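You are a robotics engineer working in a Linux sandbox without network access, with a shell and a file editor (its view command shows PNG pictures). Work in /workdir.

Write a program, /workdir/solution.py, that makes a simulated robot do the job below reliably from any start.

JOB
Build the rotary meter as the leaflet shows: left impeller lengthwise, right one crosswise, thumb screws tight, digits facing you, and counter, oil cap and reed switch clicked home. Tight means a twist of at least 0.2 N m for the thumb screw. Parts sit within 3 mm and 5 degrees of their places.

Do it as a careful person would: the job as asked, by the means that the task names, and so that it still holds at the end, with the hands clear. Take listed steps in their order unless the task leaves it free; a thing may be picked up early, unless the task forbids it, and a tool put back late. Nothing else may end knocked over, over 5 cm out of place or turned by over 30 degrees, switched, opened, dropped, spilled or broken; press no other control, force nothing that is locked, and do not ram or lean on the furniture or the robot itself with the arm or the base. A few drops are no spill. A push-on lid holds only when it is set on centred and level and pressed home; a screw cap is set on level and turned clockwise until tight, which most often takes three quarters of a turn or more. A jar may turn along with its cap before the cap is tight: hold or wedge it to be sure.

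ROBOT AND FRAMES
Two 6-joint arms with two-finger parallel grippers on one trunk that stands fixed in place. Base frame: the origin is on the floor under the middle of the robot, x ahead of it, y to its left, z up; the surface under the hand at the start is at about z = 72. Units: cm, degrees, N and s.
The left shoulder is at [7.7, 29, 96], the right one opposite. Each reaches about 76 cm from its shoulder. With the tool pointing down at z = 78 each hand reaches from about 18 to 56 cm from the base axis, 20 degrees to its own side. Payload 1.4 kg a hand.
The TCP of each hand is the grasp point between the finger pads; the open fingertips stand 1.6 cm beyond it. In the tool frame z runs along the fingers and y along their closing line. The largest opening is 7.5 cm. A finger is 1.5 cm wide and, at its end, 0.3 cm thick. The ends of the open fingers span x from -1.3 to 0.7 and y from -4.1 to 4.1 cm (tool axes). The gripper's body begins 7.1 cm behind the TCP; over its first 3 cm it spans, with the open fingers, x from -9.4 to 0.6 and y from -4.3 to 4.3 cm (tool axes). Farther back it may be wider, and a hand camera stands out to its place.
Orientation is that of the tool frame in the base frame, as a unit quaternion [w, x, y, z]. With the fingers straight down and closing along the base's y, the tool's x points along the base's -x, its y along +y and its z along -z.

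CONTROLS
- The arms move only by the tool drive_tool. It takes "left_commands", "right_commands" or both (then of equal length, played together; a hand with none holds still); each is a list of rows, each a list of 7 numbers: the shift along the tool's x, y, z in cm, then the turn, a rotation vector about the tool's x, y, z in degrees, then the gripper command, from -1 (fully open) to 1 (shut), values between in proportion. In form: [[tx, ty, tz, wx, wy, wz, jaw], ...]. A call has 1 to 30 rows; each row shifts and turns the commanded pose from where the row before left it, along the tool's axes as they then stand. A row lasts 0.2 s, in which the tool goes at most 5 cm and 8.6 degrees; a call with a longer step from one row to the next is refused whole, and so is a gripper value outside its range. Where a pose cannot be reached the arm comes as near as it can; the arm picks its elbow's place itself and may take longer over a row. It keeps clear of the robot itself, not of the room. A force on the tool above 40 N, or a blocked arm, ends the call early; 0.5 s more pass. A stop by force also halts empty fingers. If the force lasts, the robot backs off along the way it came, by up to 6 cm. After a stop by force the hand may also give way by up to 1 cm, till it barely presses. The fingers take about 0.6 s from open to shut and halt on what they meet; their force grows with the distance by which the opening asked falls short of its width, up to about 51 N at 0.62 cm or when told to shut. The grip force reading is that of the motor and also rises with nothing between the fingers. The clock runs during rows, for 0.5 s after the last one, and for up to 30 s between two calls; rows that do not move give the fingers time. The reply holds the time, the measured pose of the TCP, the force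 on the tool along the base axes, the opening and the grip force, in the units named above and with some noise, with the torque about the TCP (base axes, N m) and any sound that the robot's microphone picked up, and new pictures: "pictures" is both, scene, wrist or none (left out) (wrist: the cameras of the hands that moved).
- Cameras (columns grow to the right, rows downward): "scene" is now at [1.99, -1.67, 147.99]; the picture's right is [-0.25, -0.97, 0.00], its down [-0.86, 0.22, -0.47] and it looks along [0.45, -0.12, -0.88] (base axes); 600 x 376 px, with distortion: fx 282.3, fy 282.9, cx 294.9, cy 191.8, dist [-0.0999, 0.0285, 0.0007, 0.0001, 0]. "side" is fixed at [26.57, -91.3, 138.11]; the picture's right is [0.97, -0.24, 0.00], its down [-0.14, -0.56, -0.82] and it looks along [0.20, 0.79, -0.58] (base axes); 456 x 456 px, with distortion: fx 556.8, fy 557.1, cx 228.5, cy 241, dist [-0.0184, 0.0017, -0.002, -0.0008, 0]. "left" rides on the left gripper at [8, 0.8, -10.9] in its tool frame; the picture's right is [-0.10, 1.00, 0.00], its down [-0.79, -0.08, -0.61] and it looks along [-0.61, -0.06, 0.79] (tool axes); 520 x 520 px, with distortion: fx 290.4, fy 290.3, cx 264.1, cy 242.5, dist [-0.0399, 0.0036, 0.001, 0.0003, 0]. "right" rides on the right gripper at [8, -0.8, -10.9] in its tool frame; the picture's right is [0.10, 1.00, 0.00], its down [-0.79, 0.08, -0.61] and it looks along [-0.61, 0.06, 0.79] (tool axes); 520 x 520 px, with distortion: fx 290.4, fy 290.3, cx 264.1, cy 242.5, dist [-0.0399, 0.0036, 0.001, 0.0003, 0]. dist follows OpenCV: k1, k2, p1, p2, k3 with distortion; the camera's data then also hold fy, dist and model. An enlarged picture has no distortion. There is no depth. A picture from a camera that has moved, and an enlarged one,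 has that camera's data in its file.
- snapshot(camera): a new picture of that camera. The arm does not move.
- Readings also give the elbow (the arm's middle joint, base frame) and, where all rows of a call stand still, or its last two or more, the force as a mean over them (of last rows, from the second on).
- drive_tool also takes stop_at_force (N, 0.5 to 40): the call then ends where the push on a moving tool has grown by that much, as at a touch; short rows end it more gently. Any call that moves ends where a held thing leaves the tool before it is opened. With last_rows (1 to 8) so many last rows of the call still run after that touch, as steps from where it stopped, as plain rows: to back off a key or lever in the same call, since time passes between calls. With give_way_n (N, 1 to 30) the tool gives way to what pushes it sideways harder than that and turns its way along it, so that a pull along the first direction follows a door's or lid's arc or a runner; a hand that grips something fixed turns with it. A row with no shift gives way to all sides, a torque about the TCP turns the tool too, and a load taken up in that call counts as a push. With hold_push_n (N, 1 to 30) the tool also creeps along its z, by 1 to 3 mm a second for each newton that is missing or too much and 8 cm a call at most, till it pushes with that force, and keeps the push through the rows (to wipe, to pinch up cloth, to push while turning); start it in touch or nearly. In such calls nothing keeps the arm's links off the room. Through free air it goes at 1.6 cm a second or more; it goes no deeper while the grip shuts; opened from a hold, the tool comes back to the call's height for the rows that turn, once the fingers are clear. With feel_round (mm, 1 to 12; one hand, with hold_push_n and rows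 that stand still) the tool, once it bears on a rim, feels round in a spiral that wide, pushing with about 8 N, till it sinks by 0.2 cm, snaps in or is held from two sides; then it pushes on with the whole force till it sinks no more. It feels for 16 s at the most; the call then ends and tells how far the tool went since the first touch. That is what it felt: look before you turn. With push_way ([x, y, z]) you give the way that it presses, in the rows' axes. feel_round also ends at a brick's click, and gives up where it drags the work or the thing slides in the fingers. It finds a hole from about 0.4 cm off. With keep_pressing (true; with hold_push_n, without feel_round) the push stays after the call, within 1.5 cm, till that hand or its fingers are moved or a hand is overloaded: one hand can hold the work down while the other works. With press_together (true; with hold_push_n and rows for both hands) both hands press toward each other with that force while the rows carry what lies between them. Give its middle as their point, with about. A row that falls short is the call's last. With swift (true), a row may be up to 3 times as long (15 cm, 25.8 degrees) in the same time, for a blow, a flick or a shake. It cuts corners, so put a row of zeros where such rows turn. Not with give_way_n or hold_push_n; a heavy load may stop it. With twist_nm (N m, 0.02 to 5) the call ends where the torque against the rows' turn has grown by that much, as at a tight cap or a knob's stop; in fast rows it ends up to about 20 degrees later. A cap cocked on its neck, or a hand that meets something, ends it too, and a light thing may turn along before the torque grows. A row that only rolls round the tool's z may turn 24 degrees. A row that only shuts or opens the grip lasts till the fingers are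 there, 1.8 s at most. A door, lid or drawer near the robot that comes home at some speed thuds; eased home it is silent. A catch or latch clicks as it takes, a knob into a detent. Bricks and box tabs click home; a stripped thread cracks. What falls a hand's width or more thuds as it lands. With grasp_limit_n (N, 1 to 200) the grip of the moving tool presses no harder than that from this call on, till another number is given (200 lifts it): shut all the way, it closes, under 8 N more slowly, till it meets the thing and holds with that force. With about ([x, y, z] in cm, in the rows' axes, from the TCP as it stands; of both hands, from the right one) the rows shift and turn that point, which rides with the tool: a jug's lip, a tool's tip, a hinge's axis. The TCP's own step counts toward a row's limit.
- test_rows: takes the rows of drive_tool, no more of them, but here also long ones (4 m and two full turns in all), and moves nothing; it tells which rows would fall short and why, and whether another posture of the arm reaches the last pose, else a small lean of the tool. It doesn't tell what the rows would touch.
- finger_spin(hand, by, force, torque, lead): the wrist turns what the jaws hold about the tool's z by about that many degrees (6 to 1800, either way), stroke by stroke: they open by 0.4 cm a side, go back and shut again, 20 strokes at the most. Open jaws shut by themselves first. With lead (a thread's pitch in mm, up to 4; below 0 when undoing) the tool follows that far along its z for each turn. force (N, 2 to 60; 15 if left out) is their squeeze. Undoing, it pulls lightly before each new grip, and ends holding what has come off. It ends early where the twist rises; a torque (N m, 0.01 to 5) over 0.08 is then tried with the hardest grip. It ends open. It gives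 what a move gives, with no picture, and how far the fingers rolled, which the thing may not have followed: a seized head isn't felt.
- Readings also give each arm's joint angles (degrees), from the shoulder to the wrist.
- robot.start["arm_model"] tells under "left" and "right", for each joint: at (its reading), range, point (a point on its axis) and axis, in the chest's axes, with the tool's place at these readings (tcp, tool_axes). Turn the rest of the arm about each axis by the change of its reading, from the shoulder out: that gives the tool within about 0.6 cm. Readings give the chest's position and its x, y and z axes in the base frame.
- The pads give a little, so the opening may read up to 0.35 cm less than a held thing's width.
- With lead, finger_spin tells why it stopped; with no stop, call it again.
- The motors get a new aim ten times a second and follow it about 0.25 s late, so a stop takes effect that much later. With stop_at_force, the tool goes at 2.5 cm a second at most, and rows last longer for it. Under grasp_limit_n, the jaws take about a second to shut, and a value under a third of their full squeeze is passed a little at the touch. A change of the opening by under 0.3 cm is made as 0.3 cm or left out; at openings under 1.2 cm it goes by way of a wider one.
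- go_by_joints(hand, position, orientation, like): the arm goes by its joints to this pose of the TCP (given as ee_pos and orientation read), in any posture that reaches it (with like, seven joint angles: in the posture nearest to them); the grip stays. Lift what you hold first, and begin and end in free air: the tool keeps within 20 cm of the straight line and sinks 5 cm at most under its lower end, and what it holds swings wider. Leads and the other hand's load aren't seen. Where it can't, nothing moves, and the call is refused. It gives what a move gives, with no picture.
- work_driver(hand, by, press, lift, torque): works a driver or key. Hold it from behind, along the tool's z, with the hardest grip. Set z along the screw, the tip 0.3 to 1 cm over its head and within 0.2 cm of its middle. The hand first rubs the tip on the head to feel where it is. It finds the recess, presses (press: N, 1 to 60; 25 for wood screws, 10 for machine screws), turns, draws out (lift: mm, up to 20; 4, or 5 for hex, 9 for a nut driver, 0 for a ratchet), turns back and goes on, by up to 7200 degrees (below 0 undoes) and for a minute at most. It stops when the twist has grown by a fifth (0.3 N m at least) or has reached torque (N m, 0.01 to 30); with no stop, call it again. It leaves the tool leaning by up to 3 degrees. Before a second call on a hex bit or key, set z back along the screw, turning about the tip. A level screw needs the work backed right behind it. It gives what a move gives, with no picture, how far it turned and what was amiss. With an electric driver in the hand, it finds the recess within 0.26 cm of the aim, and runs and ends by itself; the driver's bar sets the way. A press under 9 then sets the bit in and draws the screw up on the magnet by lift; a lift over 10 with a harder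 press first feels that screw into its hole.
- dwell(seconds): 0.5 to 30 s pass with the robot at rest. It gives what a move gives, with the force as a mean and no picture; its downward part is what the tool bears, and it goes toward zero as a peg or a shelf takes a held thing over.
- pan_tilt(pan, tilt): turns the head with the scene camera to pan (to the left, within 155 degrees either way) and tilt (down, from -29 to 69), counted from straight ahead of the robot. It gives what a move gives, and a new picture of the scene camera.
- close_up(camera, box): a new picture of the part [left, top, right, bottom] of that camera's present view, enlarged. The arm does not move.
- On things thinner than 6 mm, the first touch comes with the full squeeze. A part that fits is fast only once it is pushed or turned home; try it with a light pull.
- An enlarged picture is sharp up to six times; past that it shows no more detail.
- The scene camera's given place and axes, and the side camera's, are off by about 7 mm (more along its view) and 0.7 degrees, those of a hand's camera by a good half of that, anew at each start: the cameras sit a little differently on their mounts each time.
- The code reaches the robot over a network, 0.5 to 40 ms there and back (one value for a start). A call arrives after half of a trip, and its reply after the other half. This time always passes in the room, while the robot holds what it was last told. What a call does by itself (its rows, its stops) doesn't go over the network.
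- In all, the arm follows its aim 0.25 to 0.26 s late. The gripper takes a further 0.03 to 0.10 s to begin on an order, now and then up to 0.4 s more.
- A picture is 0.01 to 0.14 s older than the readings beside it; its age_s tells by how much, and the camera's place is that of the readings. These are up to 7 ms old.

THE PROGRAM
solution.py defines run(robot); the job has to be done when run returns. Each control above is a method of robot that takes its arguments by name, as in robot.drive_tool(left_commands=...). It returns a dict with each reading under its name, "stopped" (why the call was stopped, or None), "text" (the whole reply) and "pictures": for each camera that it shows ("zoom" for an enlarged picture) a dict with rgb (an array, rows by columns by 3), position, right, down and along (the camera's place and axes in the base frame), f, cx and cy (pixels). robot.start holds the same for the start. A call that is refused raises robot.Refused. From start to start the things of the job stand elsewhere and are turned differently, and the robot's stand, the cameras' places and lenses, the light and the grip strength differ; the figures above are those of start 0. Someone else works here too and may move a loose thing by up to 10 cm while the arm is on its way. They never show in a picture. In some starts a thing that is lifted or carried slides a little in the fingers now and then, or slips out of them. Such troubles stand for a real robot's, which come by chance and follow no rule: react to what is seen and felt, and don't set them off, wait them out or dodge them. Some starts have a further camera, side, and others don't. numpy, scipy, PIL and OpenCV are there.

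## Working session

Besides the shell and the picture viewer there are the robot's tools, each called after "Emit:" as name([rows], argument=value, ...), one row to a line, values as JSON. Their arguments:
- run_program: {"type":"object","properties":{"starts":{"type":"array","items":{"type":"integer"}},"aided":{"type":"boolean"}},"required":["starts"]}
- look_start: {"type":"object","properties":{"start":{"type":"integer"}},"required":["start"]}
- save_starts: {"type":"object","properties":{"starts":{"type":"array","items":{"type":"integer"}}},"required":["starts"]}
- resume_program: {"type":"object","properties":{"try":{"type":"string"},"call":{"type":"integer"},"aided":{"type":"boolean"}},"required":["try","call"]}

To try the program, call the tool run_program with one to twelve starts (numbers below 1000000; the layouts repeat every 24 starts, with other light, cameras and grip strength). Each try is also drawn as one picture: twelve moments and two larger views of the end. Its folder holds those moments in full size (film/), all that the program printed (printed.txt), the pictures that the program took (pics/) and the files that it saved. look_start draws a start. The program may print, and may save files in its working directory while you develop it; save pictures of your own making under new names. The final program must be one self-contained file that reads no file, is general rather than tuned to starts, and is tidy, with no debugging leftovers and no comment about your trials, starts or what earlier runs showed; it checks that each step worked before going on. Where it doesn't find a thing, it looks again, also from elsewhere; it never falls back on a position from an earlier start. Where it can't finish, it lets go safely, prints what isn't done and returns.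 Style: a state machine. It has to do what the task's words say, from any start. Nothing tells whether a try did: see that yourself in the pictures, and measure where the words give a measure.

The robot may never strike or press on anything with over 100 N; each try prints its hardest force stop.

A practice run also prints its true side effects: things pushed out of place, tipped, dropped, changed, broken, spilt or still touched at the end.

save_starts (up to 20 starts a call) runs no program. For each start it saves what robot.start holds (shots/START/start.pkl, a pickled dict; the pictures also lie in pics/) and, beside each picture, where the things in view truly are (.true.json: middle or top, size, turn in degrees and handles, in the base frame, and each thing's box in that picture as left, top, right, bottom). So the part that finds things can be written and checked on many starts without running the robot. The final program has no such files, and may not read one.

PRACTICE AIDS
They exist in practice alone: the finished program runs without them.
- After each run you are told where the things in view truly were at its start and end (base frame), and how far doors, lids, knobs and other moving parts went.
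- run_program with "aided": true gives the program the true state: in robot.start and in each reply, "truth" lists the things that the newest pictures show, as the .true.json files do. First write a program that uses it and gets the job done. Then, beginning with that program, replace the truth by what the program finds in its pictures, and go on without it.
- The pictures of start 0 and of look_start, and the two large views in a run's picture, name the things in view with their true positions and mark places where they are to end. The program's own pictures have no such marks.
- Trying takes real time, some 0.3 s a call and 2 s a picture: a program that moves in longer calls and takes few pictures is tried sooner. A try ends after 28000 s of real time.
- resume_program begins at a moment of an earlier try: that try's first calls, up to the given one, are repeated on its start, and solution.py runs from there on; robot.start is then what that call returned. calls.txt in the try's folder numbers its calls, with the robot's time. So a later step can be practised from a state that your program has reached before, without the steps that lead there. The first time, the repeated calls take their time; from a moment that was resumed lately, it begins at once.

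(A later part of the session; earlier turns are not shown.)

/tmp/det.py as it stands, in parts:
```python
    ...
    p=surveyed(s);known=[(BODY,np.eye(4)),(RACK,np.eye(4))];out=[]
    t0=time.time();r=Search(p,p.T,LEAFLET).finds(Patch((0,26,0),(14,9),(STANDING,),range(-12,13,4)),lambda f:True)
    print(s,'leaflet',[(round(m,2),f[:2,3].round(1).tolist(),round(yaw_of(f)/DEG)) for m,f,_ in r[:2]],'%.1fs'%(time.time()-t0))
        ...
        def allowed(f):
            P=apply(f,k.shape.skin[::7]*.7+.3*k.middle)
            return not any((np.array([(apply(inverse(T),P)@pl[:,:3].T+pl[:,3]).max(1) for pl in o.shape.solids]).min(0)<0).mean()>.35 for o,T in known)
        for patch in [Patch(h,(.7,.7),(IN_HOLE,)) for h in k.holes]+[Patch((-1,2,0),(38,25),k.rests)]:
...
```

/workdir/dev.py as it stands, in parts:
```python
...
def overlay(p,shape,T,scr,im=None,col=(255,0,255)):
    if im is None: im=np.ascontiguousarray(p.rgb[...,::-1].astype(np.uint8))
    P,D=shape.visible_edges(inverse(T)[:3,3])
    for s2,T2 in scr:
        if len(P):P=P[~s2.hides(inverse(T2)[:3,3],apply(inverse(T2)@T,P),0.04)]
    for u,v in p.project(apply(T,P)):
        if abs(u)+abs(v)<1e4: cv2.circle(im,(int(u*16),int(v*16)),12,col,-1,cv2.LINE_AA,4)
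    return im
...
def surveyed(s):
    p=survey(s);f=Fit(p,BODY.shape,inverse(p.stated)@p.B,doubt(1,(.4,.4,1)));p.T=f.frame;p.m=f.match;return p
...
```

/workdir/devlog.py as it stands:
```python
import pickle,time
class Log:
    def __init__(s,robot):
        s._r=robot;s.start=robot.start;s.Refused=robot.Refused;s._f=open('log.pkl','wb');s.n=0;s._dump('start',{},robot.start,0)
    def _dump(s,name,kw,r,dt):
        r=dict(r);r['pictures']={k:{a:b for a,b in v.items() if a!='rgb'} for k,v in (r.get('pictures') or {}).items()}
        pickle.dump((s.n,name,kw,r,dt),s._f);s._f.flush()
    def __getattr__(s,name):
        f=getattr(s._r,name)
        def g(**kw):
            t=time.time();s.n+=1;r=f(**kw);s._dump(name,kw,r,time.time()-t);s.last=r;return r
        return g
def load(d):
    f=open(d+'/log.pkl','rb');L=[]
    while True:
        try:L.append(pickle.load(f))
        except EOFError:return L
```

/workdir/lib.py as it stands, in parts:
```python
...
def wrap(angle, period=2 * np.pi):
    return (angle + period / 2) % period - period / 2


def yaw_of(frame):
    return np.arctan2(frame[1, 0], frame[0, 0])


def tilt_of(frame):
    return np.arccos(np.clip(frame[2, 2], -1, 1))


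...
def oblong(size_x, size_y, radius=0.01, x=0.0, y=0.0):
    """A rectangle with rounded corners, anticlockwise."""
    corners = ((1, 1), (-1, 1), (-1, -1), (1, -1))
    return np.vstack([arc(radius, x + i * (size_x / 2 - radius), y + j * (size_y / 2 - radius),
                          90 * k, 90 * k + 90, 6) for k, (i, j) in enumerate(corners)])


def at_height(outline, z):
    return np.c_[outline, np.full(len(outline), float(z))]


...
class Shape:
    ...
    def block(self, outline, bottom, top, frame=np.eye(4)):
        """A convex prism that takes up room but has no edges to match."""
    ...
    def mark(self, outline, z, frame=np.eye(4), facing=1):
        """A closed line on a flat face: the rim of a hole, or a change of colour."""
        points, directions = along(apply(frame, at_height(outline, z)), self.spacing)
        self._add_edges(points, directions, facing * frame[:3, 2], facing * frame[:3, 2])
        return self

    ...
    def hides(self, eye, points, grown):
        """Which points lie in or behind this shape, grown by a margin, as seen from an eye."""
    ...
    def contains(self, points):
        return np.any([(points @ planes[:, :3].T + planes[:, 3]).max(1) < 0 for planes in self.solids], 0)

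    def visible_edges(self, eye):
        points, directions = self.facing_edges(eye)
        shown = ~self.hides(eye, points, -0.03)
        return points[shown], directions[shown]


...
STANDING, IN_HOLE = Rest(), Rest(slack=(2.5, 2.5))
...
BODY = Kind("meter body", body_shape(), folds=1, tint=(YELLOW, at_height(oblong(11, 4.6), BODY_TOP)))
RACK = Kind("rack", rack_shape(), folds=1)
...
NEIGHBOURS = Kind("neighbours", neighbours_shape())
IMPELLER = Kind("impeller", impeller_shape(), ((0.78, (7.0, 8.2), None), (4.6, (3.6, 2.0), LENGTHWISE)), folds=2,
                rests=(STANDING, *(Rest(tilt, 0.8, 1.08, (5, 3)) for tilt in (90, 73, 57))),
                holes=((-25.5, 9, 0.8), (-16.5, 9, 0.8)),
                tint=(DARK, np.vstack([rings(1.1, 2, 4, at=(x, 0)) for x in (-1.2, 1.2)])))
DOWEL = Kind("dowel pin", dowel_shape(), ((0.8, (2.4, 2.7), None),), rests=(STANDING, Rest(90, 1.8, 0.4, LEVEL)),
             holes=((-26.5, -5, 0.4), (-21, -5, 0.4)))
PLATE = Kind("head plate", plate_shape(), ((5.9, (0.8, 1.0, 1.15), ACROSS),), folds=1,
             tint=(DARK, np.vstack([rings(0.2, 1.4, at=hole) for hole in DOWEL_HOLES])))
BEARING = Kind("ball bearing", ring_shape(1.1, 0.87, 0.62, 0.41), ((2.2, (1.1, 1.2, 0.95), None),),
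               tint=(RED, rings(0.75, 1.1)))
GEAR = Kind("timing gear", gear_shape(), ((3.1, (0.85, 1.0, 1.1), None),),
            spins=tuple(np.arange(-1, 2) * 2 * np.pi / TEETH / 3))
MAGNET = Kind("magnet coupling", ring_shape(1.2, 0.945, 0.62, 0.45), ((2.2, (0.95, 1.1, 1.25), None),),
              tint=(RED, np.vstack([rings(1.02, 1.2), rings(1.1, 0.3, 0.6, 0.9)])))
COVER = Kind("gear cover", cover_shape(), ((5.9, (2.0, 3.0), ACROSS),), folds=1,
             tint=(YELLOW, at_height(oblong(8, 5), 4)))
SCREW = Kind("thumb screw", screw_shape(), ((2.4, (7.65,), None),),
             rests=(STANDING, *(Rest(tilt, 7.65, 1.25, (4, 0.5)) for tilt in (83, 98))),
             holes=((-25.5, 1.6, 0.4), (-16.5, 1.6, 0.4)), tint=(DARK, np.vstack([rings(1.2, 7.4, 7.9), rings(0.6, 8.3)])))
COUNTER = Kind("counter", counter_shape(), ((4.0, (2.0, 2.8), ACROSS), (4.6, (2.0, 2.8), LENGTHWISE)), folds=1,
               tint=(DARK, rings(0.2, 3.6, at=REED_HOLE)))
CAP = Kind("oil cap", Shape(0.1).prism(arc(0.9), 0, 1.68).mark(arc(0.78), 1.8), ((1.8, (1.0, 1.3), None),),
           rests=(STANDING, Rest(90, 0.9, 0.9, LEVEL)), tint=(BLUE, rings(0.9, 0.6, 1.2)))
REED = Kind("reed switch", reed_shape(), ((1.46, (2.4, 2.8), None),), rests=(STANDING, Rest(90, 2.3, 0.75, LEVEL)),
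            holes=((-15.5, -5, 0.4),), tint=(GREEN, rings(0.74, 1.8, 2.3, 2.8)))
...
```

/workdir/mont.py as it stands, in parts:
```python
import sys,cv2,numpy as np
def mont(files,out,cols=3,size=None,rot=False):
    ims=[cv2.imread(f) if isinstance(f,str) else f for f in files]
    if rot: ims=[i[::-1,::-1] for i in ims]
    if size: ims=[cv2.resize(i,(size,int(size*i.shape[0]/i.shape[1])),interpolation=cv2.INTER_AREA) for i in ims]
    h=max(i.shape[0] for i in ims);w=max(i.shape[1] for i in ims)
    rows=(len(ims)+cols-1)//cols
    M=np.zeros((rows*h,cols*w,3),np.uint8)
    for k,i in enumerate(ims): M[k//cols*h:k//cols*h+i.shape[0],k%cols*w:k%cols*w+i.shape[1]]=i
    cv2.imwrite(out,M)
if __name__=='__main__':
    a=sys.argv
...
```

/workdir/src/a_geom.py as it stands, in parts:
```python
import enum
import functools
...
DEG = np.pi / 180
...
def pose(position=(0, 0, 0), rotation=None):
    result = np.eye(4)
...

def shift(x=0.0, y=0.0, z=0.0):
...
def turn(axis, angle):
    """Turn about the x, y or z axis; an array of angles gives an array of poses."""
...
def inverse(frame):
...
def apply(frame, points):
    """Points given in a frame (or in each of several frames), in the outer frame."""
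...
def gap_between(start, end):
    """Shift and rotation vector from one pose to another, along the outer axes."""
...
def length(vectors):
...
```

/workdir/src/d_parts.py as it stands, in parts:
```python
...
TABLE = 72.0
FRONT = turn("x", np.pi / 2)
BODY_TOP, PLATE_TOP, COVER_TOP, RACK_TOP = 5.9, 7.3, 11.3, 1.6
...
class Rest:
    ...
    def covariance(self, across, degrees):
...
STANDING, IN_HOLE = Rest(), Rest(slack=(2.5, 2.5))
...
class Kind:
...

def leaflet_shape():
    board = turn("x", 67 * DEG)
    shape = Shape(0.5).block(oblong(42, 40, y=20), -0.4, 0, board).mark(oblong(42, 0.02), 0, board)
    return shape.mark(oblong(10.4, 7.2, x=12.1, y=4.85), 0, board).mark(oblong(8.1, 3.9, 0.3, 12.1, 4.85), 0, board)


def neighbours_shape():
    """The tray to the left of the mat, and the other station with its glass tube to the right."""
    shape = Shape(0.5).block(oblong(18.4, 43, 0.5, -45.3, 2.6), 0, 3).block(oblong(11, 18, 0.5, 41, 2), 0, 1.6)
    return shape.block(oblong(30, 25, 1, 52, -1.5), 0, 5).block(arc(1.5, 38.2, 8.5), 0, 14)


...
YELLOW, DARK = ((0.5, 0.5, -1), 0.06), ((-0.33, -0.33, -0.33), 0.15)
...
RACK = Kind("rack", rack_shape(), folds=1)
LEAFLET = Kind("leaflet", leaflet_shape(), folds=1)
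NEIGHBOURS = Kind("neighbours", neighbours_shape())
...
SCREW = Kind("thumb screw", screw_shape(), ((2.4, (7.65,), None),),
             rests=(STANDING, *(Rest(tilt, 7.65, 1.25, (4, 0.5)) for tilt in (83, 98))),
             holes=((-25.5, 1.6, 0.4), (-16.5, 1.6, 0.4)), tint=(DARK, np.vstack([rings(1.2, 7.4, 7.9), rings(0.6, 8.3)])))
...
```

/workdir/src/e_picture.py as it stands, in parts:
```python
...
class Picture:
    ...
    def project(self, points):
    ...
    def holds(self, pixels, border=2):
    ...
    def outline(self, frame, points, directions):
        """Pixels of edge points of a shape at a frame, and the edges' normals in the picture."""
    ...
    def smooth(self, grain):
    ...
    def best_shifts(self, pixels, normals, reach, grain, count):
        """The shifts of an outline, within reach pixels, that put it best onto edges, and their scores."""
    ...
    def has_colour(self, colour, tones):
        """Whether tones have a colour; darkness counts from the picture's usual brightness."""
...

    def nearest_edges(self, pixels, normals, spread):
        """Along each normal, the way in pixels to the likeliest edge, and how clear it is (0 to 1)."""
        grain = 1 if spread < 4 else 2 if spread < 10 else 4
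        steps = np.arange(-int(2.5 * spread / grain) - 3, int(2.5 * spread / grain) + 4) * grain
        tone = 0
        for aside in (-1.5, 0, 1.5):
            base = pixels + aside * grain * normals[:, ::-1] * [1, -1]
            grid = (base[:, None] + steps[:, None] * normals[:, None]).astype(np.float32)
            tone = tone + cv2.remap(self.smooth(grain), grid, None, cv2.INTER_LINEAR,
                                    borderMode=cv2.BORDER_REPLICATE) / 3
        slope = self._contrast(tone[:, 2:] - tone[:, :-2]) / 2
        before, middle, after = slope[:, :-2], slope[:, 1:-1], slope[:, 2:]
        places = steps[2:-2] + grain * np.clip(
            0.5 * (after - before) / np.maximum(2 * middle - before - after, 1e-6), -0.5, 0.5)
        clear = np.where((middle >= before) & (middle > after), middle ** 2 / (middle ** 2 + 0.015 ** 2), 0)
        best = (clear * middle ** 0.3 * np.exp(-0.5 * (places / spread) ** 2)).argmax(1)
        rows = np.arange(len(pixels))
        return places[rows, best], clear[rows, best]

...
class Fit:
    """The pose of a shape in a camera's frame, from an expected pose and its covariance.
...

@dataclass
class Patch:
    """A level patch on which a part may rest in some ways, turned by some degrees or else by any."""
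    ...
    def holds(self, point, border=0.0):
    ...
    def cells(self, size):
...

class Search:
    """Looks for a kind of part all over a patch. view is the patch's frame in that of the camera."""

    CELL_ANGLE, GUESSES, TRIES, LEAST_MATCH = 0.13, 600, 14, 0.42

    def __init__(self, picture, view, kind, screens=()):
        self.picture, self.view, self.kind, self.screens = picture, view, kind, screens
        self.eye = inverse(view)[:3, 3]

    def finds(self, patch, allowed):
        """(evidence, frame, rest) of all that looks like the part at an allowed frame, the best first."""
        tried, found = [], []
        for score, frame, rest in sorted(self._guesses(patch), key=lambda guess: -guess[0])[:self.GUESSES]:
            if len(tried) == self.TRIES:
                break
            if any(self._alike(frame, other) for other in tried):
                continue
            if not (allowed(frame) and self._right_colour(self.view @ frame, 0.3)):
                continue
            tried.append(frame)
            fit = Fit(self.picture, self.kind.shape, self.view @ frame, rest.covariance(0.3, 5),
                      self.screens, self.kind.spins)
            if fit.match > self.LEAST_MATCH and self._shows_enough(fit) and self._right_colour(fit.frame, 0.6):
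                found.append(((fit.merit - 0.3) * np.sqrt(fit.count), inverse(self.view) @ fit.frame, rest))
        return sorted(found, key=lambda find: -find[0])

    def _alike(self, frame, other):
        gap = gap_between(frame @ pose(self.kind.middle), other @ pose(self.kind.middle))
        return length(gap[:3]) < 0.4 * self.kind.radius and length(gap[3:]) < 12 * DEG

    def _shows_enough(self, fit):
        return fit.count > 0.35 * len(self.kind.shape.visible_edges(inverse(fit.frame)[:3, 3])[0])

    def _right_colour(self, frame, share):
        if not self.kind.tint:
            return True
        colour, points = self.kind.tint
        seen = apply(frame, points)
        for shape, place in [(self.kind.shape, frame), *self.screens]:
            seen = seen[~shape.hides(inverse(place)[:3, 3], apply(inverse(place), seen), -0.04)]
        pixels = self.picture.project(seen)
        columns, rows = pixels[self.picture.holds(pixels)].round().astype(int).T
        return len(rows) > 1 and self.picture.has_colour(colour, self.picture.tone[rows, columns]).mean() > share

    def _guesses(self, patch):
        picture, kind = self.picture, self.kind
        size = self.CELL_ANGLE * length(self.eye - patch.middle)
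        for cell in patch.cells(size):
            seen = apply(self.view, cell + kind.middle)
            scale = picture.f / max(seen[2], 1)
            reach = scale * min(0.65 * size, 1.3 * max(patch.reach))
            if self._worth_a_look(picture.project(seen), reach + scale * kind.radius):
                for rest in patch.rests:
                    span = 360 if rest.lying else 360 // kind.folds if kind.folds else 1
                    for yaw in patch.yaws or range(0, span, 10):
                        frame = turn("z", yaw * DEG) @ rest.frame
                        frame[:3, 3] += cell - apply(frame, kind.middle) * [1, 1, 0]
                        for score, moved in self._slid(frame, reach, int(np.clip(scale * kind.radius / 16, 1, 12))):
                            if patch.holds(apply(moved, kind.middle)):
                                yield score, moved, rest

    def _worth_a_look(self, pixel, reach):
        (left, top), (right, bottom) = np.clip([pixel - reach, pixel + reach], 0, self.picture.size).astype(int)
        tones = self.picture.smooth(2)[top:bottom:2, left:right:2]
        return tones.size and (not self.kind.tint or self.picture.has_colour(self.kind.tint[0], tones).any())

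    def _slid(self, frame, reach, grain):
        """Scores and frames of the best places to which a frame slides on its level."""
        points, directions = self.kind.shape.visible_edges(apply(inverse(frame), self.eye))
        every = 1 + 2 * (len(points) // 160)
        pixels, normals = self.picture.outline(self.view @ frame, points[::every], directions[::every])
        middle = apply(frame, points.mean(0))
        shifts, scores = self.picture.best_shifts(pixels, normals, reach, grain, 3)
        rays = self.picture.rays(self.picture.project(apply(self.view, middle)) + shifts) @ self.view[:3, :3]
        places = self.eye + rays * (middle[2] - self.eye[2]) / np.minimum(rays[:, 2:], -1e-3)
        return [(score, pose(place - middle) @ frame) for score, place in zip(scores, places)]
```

View /tmp/m.png

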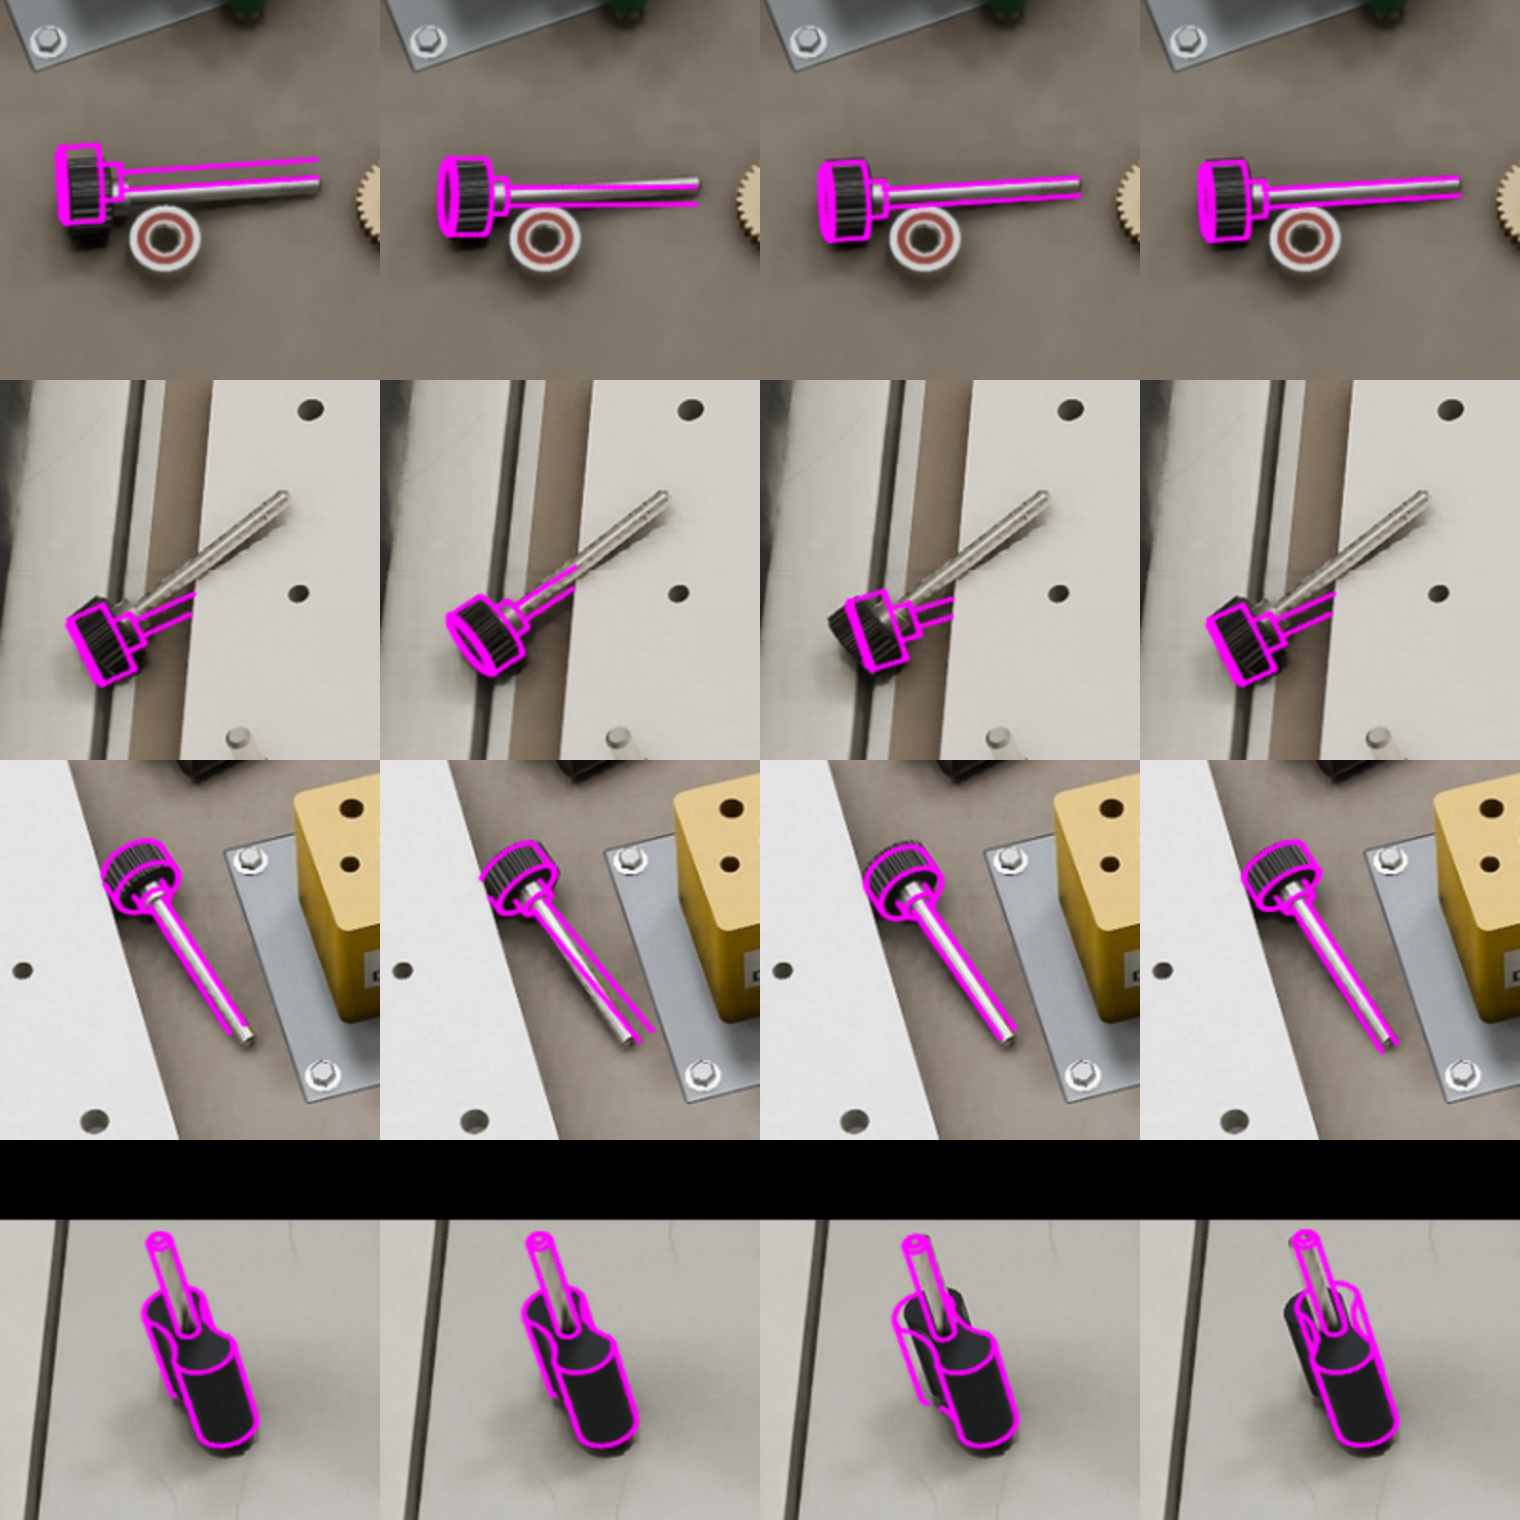

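```bash
cd /workdir && python3 - <<'E'
import re
p='src/e_picture.py';s=open(p).read()
a=s.index('class Search:')
s=s[:a]+'''class Search:
    """Looks for a kind of part all over a patch. view is the patch's frame in that of the camera."""

    CELL_ANGLE, ROUGH_GUESSES, FINE_GUESSES, FITS, LEAST_MATCH = 0.13, 900, 120, 10, 0.42

    def __init__(self, picture, view, kind, screens=()):
        self.picture, self.view, self.kind, self.screens = picture, view, kind, screens
        self.eye = inverse(view)[:3, 3]

    def finds(self, patch, allowed):
        """All that looks like the part at an allowed frame, the best first."""
        rough = (guess for guess in best_first(self._guesses(patch))[:self.ROUGH_GUESSES]
                 if allowed(guess.frame) and self._right_colour(self.view @ guess.frame, 0.3))
        tried, found = [], []
        for _, frame, rest in best_first(map(self._sharpened, itertools.islice(rough, self.FINE_GUESSES))):
            if len(tried) < self.FITS and not any(self._alike(frame, other) for other in tried):
                tried.append(frame)
                fit = Fit(self.picture, self.kind.shape, self.view @ frame, rest.covariance(0.3, 4),
                          self.screens, self.kind.spins)
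                if fit.match > self.LEAST_MATCH and self._shows_enough(fit) and self._right_colour(fit.frame, 0.6):
                    found.append(Find((fit.merit - 0.3) * np.sqrt(fit.count), inverse(self.view) @ fit.frame, rest))
        return best_first(found)

    def _alike(self, frame, other):
        gap = gap_between(frame @ pose(self.kind.middle), other @ pose(self.kind.middle))
        return length(gap[:3]) < 0.3 and length(gap[3:]) < 5 * DEG

    def _shows_enough(self, fit):
        return fit.count > 0.35 * len(self.kind.shape.visible_edges(inverse(fit.frame)[:3, 3])[0])

    def _right_colour(self, frame, share):
        return not self.kind.tint or self.picture.tinted_share(self.kind, frame, self.screens) > share

    def _scale(self, point):
        """Pixels per cm at a point."""
        return self.picture.f / max(apply(self.view, point)[2], 1)

    def _grain(self, point, fineness):
        return int(np.clip(self._scale(point) * self.kind.radius / fineness, 1, 12))

    def _guesses(self, patch):
        kind = self.kind
        size = self.CELL_ANGLE * length(self.eye - patch.middle)
        reach = min(0.65 * size, 1.3 * max(patch.reach))
        for cell, rest in itertools.product(patch.cells(size), patch.rests):
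            if self._worth_a_look(cell + kind.middle, reach + kind.radius):
                span = 360 if rest.lying else 360 // kind.folds if kind.folds else 1
                for yaw in patch.yaws or range(0, span, 10):
                    frame = turn("z", yaw * DEG) @ rest.frame
                    frame[:3, 3] += cell - apply(frame, kind.middle) * [1, 1, 0]
                    yield from (guess for guess in self._slid(frame, rest, reach, self._grain(cell, 16))
                                if patch.holds(apply(guess.frame, kind.middle)))

    def _sharpened(self, guess):
        middle = apply(guess.frame, self.kind.middle)
        yaws = np.array((-3.3, 0, 3.3) if guess.rest.lying or self.kind.folds else (0,)) * DEG
        finer = [found for frame in pose(middle) @ turn("z", yaws) @ pose(-middle) @ guess.frame
                 for found in self._slid(frame, guess.rest, 0.12 * self.kind.radius, self._grain(middle, 34))]
        return best_first(finer)[0]

    def _worth_a_look(self, point, reach):
        pixel, reach = self.picture.project(apply(self.view, point)), reach * self._scale(point)
        (left, top), (right, bottom) = np.clip([pixel - reach, pixel + reach], 0, self.picture.size).astype(int)
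        tones = self.picture.smooth(2)[top:bottom:2, left:right:2]
        return tones.size and (not self.kind.tint or self.picture.has_colour(self.kind.tint[0], tones).any())

    def _slid(self, frame, rest, reach, grain):
        """The best places, within reach, to which a frame slides on its level."""
        points, directions = self.kind.shape.visible_edges(apply(inverse(frame), self.eye))
        every = 1 + 2 * (len(points) // 160)
        pixels, normals = self.picture.outline(self.view @ frame, points[::every], directions[::every])
        middle = apply(frame, points.mean(0))
        shifts, scores = self.picture.best_shifts(pixels, normals, reach * self._scale(middle), grain, 3)
        rays = self.picture.rays(self.picture.project(apply(self.view, middle)) + shifts) @ self.view[:3, :3]
        places = self.eye + rays * (middle[2] - self.eye[2]) / np.minimum(rays[:, 2:], -1e-3)
        return [Find(score, pose(place - middle) @ frame, rest) for score, place in zip(scores, places)]


'''
s=s.replace('''@dataclass
class Patch:''','''Find = collections.namedtuple("Find", "score frame rest")


def best_first(finds):
    return sorted(finds, key=lambda find: -find.score)


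@dataclass
class Patch:''')
s=s.replace('''    def nearest_edges(self''','''    def tinted_share(self, kind, frame, screens):
        """The share of a part's visible coloured points at which the picture has their colour."""
        colour, points = kind.tint
        seen = apply(frame, points)
        for shape, place in [(kind.shape, frame), *screens]:
            seen = seen[~shape.hides(inverse(place)[:3, 3], apply(inverse(place), seen), -0.04)]
        pixels = self.project(seen)
        columns, rows = pixels[self.holds(pixels)].round().astype(int).T
        return self.has_colour(colour, self.tone[rows, columns]).sum() / max(len(rows), 2)

    def nearest_edges(self''')
open(p,'w').write(s)
p='src/a_geom.py';s=open(p).read();s=s.replace('import enum','import collections\nimport enum');open(p,'w').write(s)
p='src/d_parts.py';s=open(p).read()
a=s.index('def leaflet_shape');b=s.index('def neighbours_shape')
s=s[:a]+'''def figure_shape():
    """The dark view from above in the lower right corner of the leaflet, by which the leaflet is found."""
    shape = Shape(0.3).block(oblong(10.4, 7.2, y=4.85), -0.4, 0, BOARD).mark(oblong(10.4, 7.2, y=4.85), 0, BOARD)
    return shape.mark(oblong(8.1, 3.9, 0.3, y=4.85), 0, BOARD).mark(oblong(17.6, 0.02), 0, BOARD)


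'''+s[b:]
s=s.replace('''FRONT = turn("x", np.pi / 2)''','''FRONT, BOARD = turn("x", np.pi / 2), shift(z=0.4) @ turn("x", 67 * DEG)''')
s=s.replace('''LEAFLET = Kind("leaflet", leaflet_shape(), folds=1)''','''LEAFLET = Kind("leaflet", Shape(0.5).block(oblong(42, 40, x=-12.1, y=20), -0.4, 0, BOARD), folds=1)
FIGURE = Kind("figure", figure_shape(), folds=1, tint=(DARK, apply(BOARD, at_height(oblong(9, 5, 0.3, y=4.85), 0))))''')
s=s.replace("for tilt in (83, 98)","for tilt in (82, 96, 102)")
open(p,'w').write(s)
s=open('/tmp/det.py').read()
s=s.replace("Search(p,p.T,LEAFLET).finds(Patch((0,26,0),(14,9),(STANDING,),range(-12,13,4))","Search(p,p.T,FIGURE).finds(Patch((12,20,0),(16,10),(STANDING,),range(-10,11,10))")
s=s.replace("return not any((np.array([(apply(inverse(T),P)@pl[:,:3].T+pl[:,3]).max(1) for pl in o.shape.solids]).min(0)<0).mean()>.35 for o,T in known)","return not any(o.shape.contains(apply(inverse(T),P)).mean()>.25 for o,T in known)")
open('/tmp/det.py','w').write(s);open('det.py','w').write(s)
E
python3 build.py; (./py /tmp/det.py 0 1 2 3 4 5 > /tmp/a.txt 2>&1 &  ./py /tmp/det.py 6 7 8 9 10 11 > /tmp/b.txt 2>&1; wait); cat /tmp/a.txt /tmp/b.txt
```

```text
0 leaflet [(np.float64(4.42), [19.9, 19.0], 6)] 0.7s
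   cove 11.3 [] 3s | plat 9.0 [] 2s | coun 9.6 [5.9] 2s | impe 8.0 10.0 [] 1s | scre 4.3 4.7 [4.3] 7s | gear 8.6 8.1 [] 1s | bear 8.7 3.9 [] 0s | coup 5.2 [] 0s | cap 6.1 [] 3s | swit 5.5 [] 4s | pin 3.6 BAD 15.9 0 89 MISSING [] 4s
1 leaflet [(np.float64(4.3), [11.2, 15.9], -4), (np.float64(2.0), [2.3, 17.0], -4)] 0.7s
   cove 11.0 [] 3s | plat 9.4 [] 2s | coun 10.7 [] 3s | impe 9.8 8.3 [2.2] 8s | scre 5.8 5.3 [4.4] 7s | gear 7.6 MISSING [] 2s | bear 9.0 8.4 [] 0s | coup 6.2 [] 0s | cap 6.6 [] 3s | swit 5.9 [3.0] 4s | pin 3.0 BAD 22.7 0 89 MISSING [] 5s
2 leaflet [(np.float64(5.06), [17.0, 18.1], -2), (np.float64(3.75), [16.7, 16.7], 0)] 0.7s
   cove 10.9 [] 3s | plat 9.2 [] 2s | coun 10.7 [5.2] 2s | impe 9.9 8.8 [2.5] 8s | scre 5.3 4.4 BAD 6.1 0 -9 [2.5] 7s | gear 8.0 7.5 [] 2s | bear 9.0 8.8 [] 0s | coup 9.1 [] 0s | cap 6.3 [] 3s | swit 5.9 [2.2] 4s | pin 1.8 BAD 22.2 0 90 MISSING [] 5s
3 leaflet [(np.float64(4.31), [18.4, 20.9], 7), (np.float64(3.68), [18.2, 20.9], 6)] 0.7s
   cove 9.6 [] 3s | plat 8.3 [] 2s | coun 10.7 [5.8] 3s | impe 7.6 7.6 [1.7] 10s | scre 5.5 7.1 [] 0s | gear 6.7 MISSING [] 2s | bear 7.8 7.7 [] 0s | coup 2.8 [] 0s | cap 6.2 [] 3s | swit 5.3 [] 4s | pin 5.0 BAD 19.3 0 89 3.1 BAD 19.7 0 91 [2.7] 4s
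4 leaflet [(np.float64(5.21), [13.4, 19.8], 4), (np.float64(4.87), [13.5, 19.8], 4)] 0.7s
   cove 9.3 [] 3s | plat 7.5 [] 2s | coun 9.7 [2.5] 2s | impe 8.3 9.3 [] 9s | scre 5.0 5.6 [3.3] 7s | gear 6.0 5.7 [] 1s | bear 7.9 7.8 [] 0s | coup 4.3 [] 0s | cap 6.1 [] 3s | swit 5.4 [1.9] 4s | pin 3.0 BAD 22.5 0 90 MISSING [] 5s
5 leaflet [(np.float64(6.8), [6.7, 14.0], -7), (np.float64(5.74), [6.7, 14.0], -7)] 0.7s
   cove 10.6 [] 3s | plat 8.9 [] 2s | coun 10.3 [3.0] 3s | impe 8.3 8.9 [3.3] 9s | scre 4.5 5.4 [] 0s | gear 7.6 4.3 [] 1s | bear 8.8 7.8 [] 0s | coup 5.1 [] 0s | cap 6.1 [] 3s | swit 5.6 [2.6] 4s | pin  MISSING [] 4s
6 leaflet [(np.float64(4.9), [12.6, 21.4], 1), (np.float64(3.93), [12.6, 21.4], 1)] 0.6s
   cove 10.2 [] 3s | plat 6.5 [] 2s | coun 9.2 [2.1] 2s | impe 7.3 8.0 [] 1s | scre 3.9 6.1 [3.2] 6s | gear 7.9 7.1 [] 2s | bear 8.6 8.4 [] 0s | coup  MISSING [] 0s | cap 6.2 [] 2s | swit 5.3 [2.6] 4s | pin 3.6 BAD 13.1 0 89 MISSING [] 4s
7 leaflet [(np.float64(5.37), [14.5, 21.3], 2), (np.float64(5.15), [14.5, 21.3], 2)] 0.7s
   cove 10.5 [] 3s | plat 8.1 [] 2s | coun 10.2 [3.8] 2s | impe 7.9 7.8 [3.3] 9s | scre 3.1 5.3 [] 0s | gear 6.3 MISSING [] 1s | bear 8.6 8.5 [] 0s | coup 3.8 [] 0s | cap 5.6 [] 3s | swit 5.7 [] 4s | pin  MISSING [] 5s
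8 leaflet [(np.float64(4.63), [9.2, 19.4], -1), (np.float64(4.52), [9.3, 19.2], 0)] 0.7s
   cove 11.0 [] 3s | plat 9.8 [] 2s | coun 10.0 [2.9] 3s | impe 7.9 9.5 [2.9] 9s | scre 4.5 5.8 BAD 18.4 0 -4 [5.5] 7s | gear 7.9 7.5 [] 1s | bear 8.5 5.1 [] 0s | coup 5.8 [] 0s | cap 6.7 [] 3s | swit 4.3 [2.8] 5s | pin  MISSING [] 5s
9 leaflet [(np.float64(4.89), [13.8, 17.1], 2), (np.float64(4.64), [13.7, 17.1], 2)] 0.7s
   cove 10.1 [] 3s | plat 7.8 [] 3s | coun 9.8 [4.0] 3s | impe 8.7 6.8 [3.5] 10s | scre 4.3 5.6 [] 0s | gear 6.3 6.2 [] 2s | bear 8.6 8.6 [] 0s | coup 6.9 [] 0s | cap 6.2 [] 3s | swit 5.3 [2.5] 4s | pin 3.3 BAD 10.2 0 90 2.7 BAD 13.0 0 88 [] 5s
10 leaflet [(np.float64(3.38), [22.0, 21.5], 2), (np.float64(3.16), [22.0, 21.5], 2)] 0.7s
   cove 10.6 [] 3s | plat 9.3 [] 2s | coun 8.9 [] 2s | impe 10.0 8.8 [] 8s | scre 4.6 5.1 [] 0s | gear 7.2 MISSING [] 1s | bear 8.4 MISSING [] 0s | coup 6.9 [] 0s | cap 6.5 [] 2s | swit 5.2 [] 4s | pin 3.0 BAD 16.9 0 90 MISSING [] 4s
11 leaflet [(np.float64(5.0), [16.0, 19.9], 6), (np.float64(3.35), [5.8, 16.6], 0)] 0.8s
   cove 11.1 [] 3s | plat 8.9 [] 2s | coun 10.4 [] 3s | impe 8.0 9.8 [2.0] 9s | scre 4.7 5.2 [4.5] 7s | gear 7.1 3.6 [] 2s | bear 8.4 8.2 [] 0s | coup 4.5 [] 0s | cap 6.0 [] 2s | swit 6.1 [2.3] 4s | pin 3.2 BAD 8.5 0 89 MISSING [] 4s
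```

```bash
cd /workdir && cat > det.py <<'E'
from dev import *
ORDER=[(COVER,1),(PLATE,1),(COUNTER,1),(IMPELLER,2),(SCREW,2),(GEAR,2),(BEARING,2),(MAGNET,1),(CAP,1),(REED,1),(DOWEL,2)]
ims=[]
def crop(p,k,f,scr,c,txt):
    im=overlay(p,k.shape,p.T@f,scr) if f is not None else np.ascontiguousarray(p.rgb[...,::-1].astype(np.uint8))
    u,v=np.clip(p.project(apply(p.T,c)),0,p.size).astype(int);im=cv2.copyMakeBorder(im,100,100,100,100,0);im=cv2.resize(im[v:v+200,u:u+200],None,fx=1.5,fy=1.5);cv2.putText(im,txt,(3,18),0,.6,(0,0,255),2);ims.append(im)
for s in map(int,sys.argv[2:]):
    p=surveyed(s);known=[(BODY,np.eye(4)),(RACK,np.eye(4))];out=[]
    r=Search(p,p.T,FIGURE).finds(Patch((12,20,0),(16,10),(STANDING,),range(-10,11,10)),lambda f:True)
    known+=[(NEIGHBOURS,np.eye(4))]+[(LEAFLET,f) for m,f,_ in r[:1]];surveyed.cache_clear()
    for k,n in ORDER:
        t0=time.time();got=[];rest=[]
        def allowed(f):
            P=apply(f,k.shape.skin[::7]*.7+.3*k.middle)
            return not any(o.shape.contains(apply(inverse(T),P)).mean()>.1 for o,T in known if o is not RACK or IN_HOLE not in patch.rests)
        for patch in [Patch(h,(.7,.7),(IN_HOLE,)) for h in k.holes]+[Patch((-1,2,0),(38,25),k.rests)]:
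            if len(got)==n: break
            scr=[(o.shape,p.T@T) for o,T in known]
            for m,f,_ in Search(p,p.T,k,scr).finds(patch,allowed):
                if not allowed(f): continue
                c=apply(p.B@f,k.middle);t=min([t for t in p.truth if t['name']==k.name],key=lambda t:length(c-t['centre']))
                if len(got)==n:
                    if not rest and m>.6*last: crop(p,k,f,scr,apply(f,k.middle),'%d spare %.1f'%(s,m))
                    rest.append('%.1f'%m);continue
                known.append((k,f));last=m
                e=length(c-t['centre']);ey=wrap(yaw_of(p.B@f)-t['yaw']*DEG,2*np.pi/k.folds)/DEG if k.folds else 0;et=tilt_of(f)/DEG-t['tilt']
                bad=e>.6 or abs(ey)>5 or abs(et)>5;t['got']=t.get('got') or not bad
                if bad: crop(p,k,f,scr,apply(f,k.middle),'%d bad %.1f'%(s,m))
                got.append('%.1f'%m+(' BAD %.1f %d %d'%(e,ey,et) if bad else ''))
        for t in p.truth:
            if t['name']==k.name and not t.get('got'): crop(p,k,None,[],apply(inverse(p.B),t['centre']),'%d miss %s'%(s,k.name))
        out.append('%s %s%s [%s]'%(k.name.split()[-1][:4],' '.join(got),' MISSING'*(len(got)<n),' '.join(rest[:1])))
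    print(s,'|'.join(out),flush=True)
if ims: mont(ims,sys.argv[1],6,None)
E
(./py det.py /tmp/a.png 0 1 2 3 4 5 > /tmp/a.txt 2>&1 &  ./py det.py /tmp/b.png 6 7 8 9 10 11 > /tmp/b.txt 2>&1; wait); cat /tmp/a.txt /tmp/b.txt; python3 -c "
import cv2,numpy as np
cv2.imwrite('/tmp/m.png',np.vstack([cv2.imread('/tmp/a.png'),cv2.imread('/tmp/b.png')]))"
```

```text
0 cove 11.3 []|plat 9.0 []|coun 9.6 [2.4]|impe 8.0 10.0 []|scre 4.3 4.7 []|gear 8.6 8.1 []|bear 8.7 3.9 []|coup 5.2 []|cap 6.1 []|swit 5.5 []|pin 4.0 3.9 []
1 cove 11.0 []|plat 9.4 []|coun 10.7 []|impe 9.8 8.3 []|scre 5.8 5.3 [2.9]|gear 7.6 MISSING []|bear 9.0 8.4 []|coup 6.2 []|cap 6.6 []|swit 5.9 [3.0]|pin 4.5 4.0 []
2 cove 10.9 []|plat 9.2 []|coun 10.7 [5.2]|impe 9.9 8.8 []|scre 5.3 4.4 BAD 6.1 0 -9 [2.5]|gear 8.0 7.5 []|bear 9.0 8.8 []|coup 9.1 []|cap 6.3 []|swit 5.9 []|pin 4.6 4.4 []
3 cove 9.6 []|plat 8.3 []|coun 10.7 [5.8]|impe 7.6 7.6 [1.7]|scre 5.5 7.1 []|gear 6.7 MISSING []|bear 7.8 7.7 []|coup 2.8 []|cap 6.2 []|swit 5.3 [1.1]|pin 3.9 4.6 []
4 cove 9.3 []|plat 7.5 []|coun 9.7 [2.5]|impe 8.3 9.3 []|scre 5.0 5.6 [2.2]|gear 6.0 5.7 []|bear 7.9 7.8 []|coup 4.3 []|cap 6.1 []|swit 5.4 []|pin 3.5 2.9 []
5 cove 10.6 []|plat 8.9 []|coun 10.3 [3.0]|impe 8.3 8.9 [3.9]|scre 4.5 5.4 []|gear 7.6 4.3 []|bear 8.8 7.8 []|coup 5.1 []|cap 6.1 []|swit 5.6 [2.6]|pin 4.2 3.8 []
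6 cove 10.2 []|plat 6.5 []|coun 9.2 [2.1]|impe 7.3 8.0 []|scre 3.9 6.1 [2.3]|gear 7.9 7.1 []|bear 8.6 8.4 []|coup  MISSING []|cap 6.2 []|swit 5.3 []|pin 1.6 1.3 []
7 cove 10.5 []|plat 8.1 []|coun 10.2 [3.8]|impe 7.9 7.8 [2.1]|scre 3.1 5.3 []|gear 6.3 MISSING []|bear 8.6 8.5 []|coup 3.8 []|cap 5.6 []|swit 5.7 []|pin 3.4 3.7 []
8 cove 11.0 []|plat 9.8 []|coun 10.0 [2.9]|impe 7.9 9.5 [2.9]|scre 4.5 5.8 BAD 18.4 0 -4 [5.5]|gear 7.9 7.5 []|bear 8.5 5.1 []|coup 5.8 []|cap 6.7 []|swit 4.3 [2.8]|pin 3.9 4.2 []
9 cove 10.1 []|plat 7.8 []|coun 9.8 [4.0]|impe 8.7 6.8 []|scre 4.3 5.6 []|gear 6.3 6.2 []|bear 8.6 8.6 []|coup 6.9 []|cap 6.2 []|swit 5.3 [2.5]|pin 3.7 4.2 []
10 cove 10.6 []|plat 9.3 []|coun 8.9 []|impe 10.0 8.8 []|scre 4.6 5.1 []|gear 7.2 MISSING []|bear 8.4 MISSING []|coup 6.9 []|cap 6.5 []|swit 5.2 []|pin 3.7 4.1 []
11 cove 11.1 []|plat 8.9 []|coun 10.4 []|impe 8.0 9.8 []|scre 4.7 5.2 [4.5]|gear 7.1 3.6 []|bear 8.4 8.2 []|coup 4.5 []|cap 6.0 []|swit 6.1 [1.9]|pin 3.9 4.1 []
```

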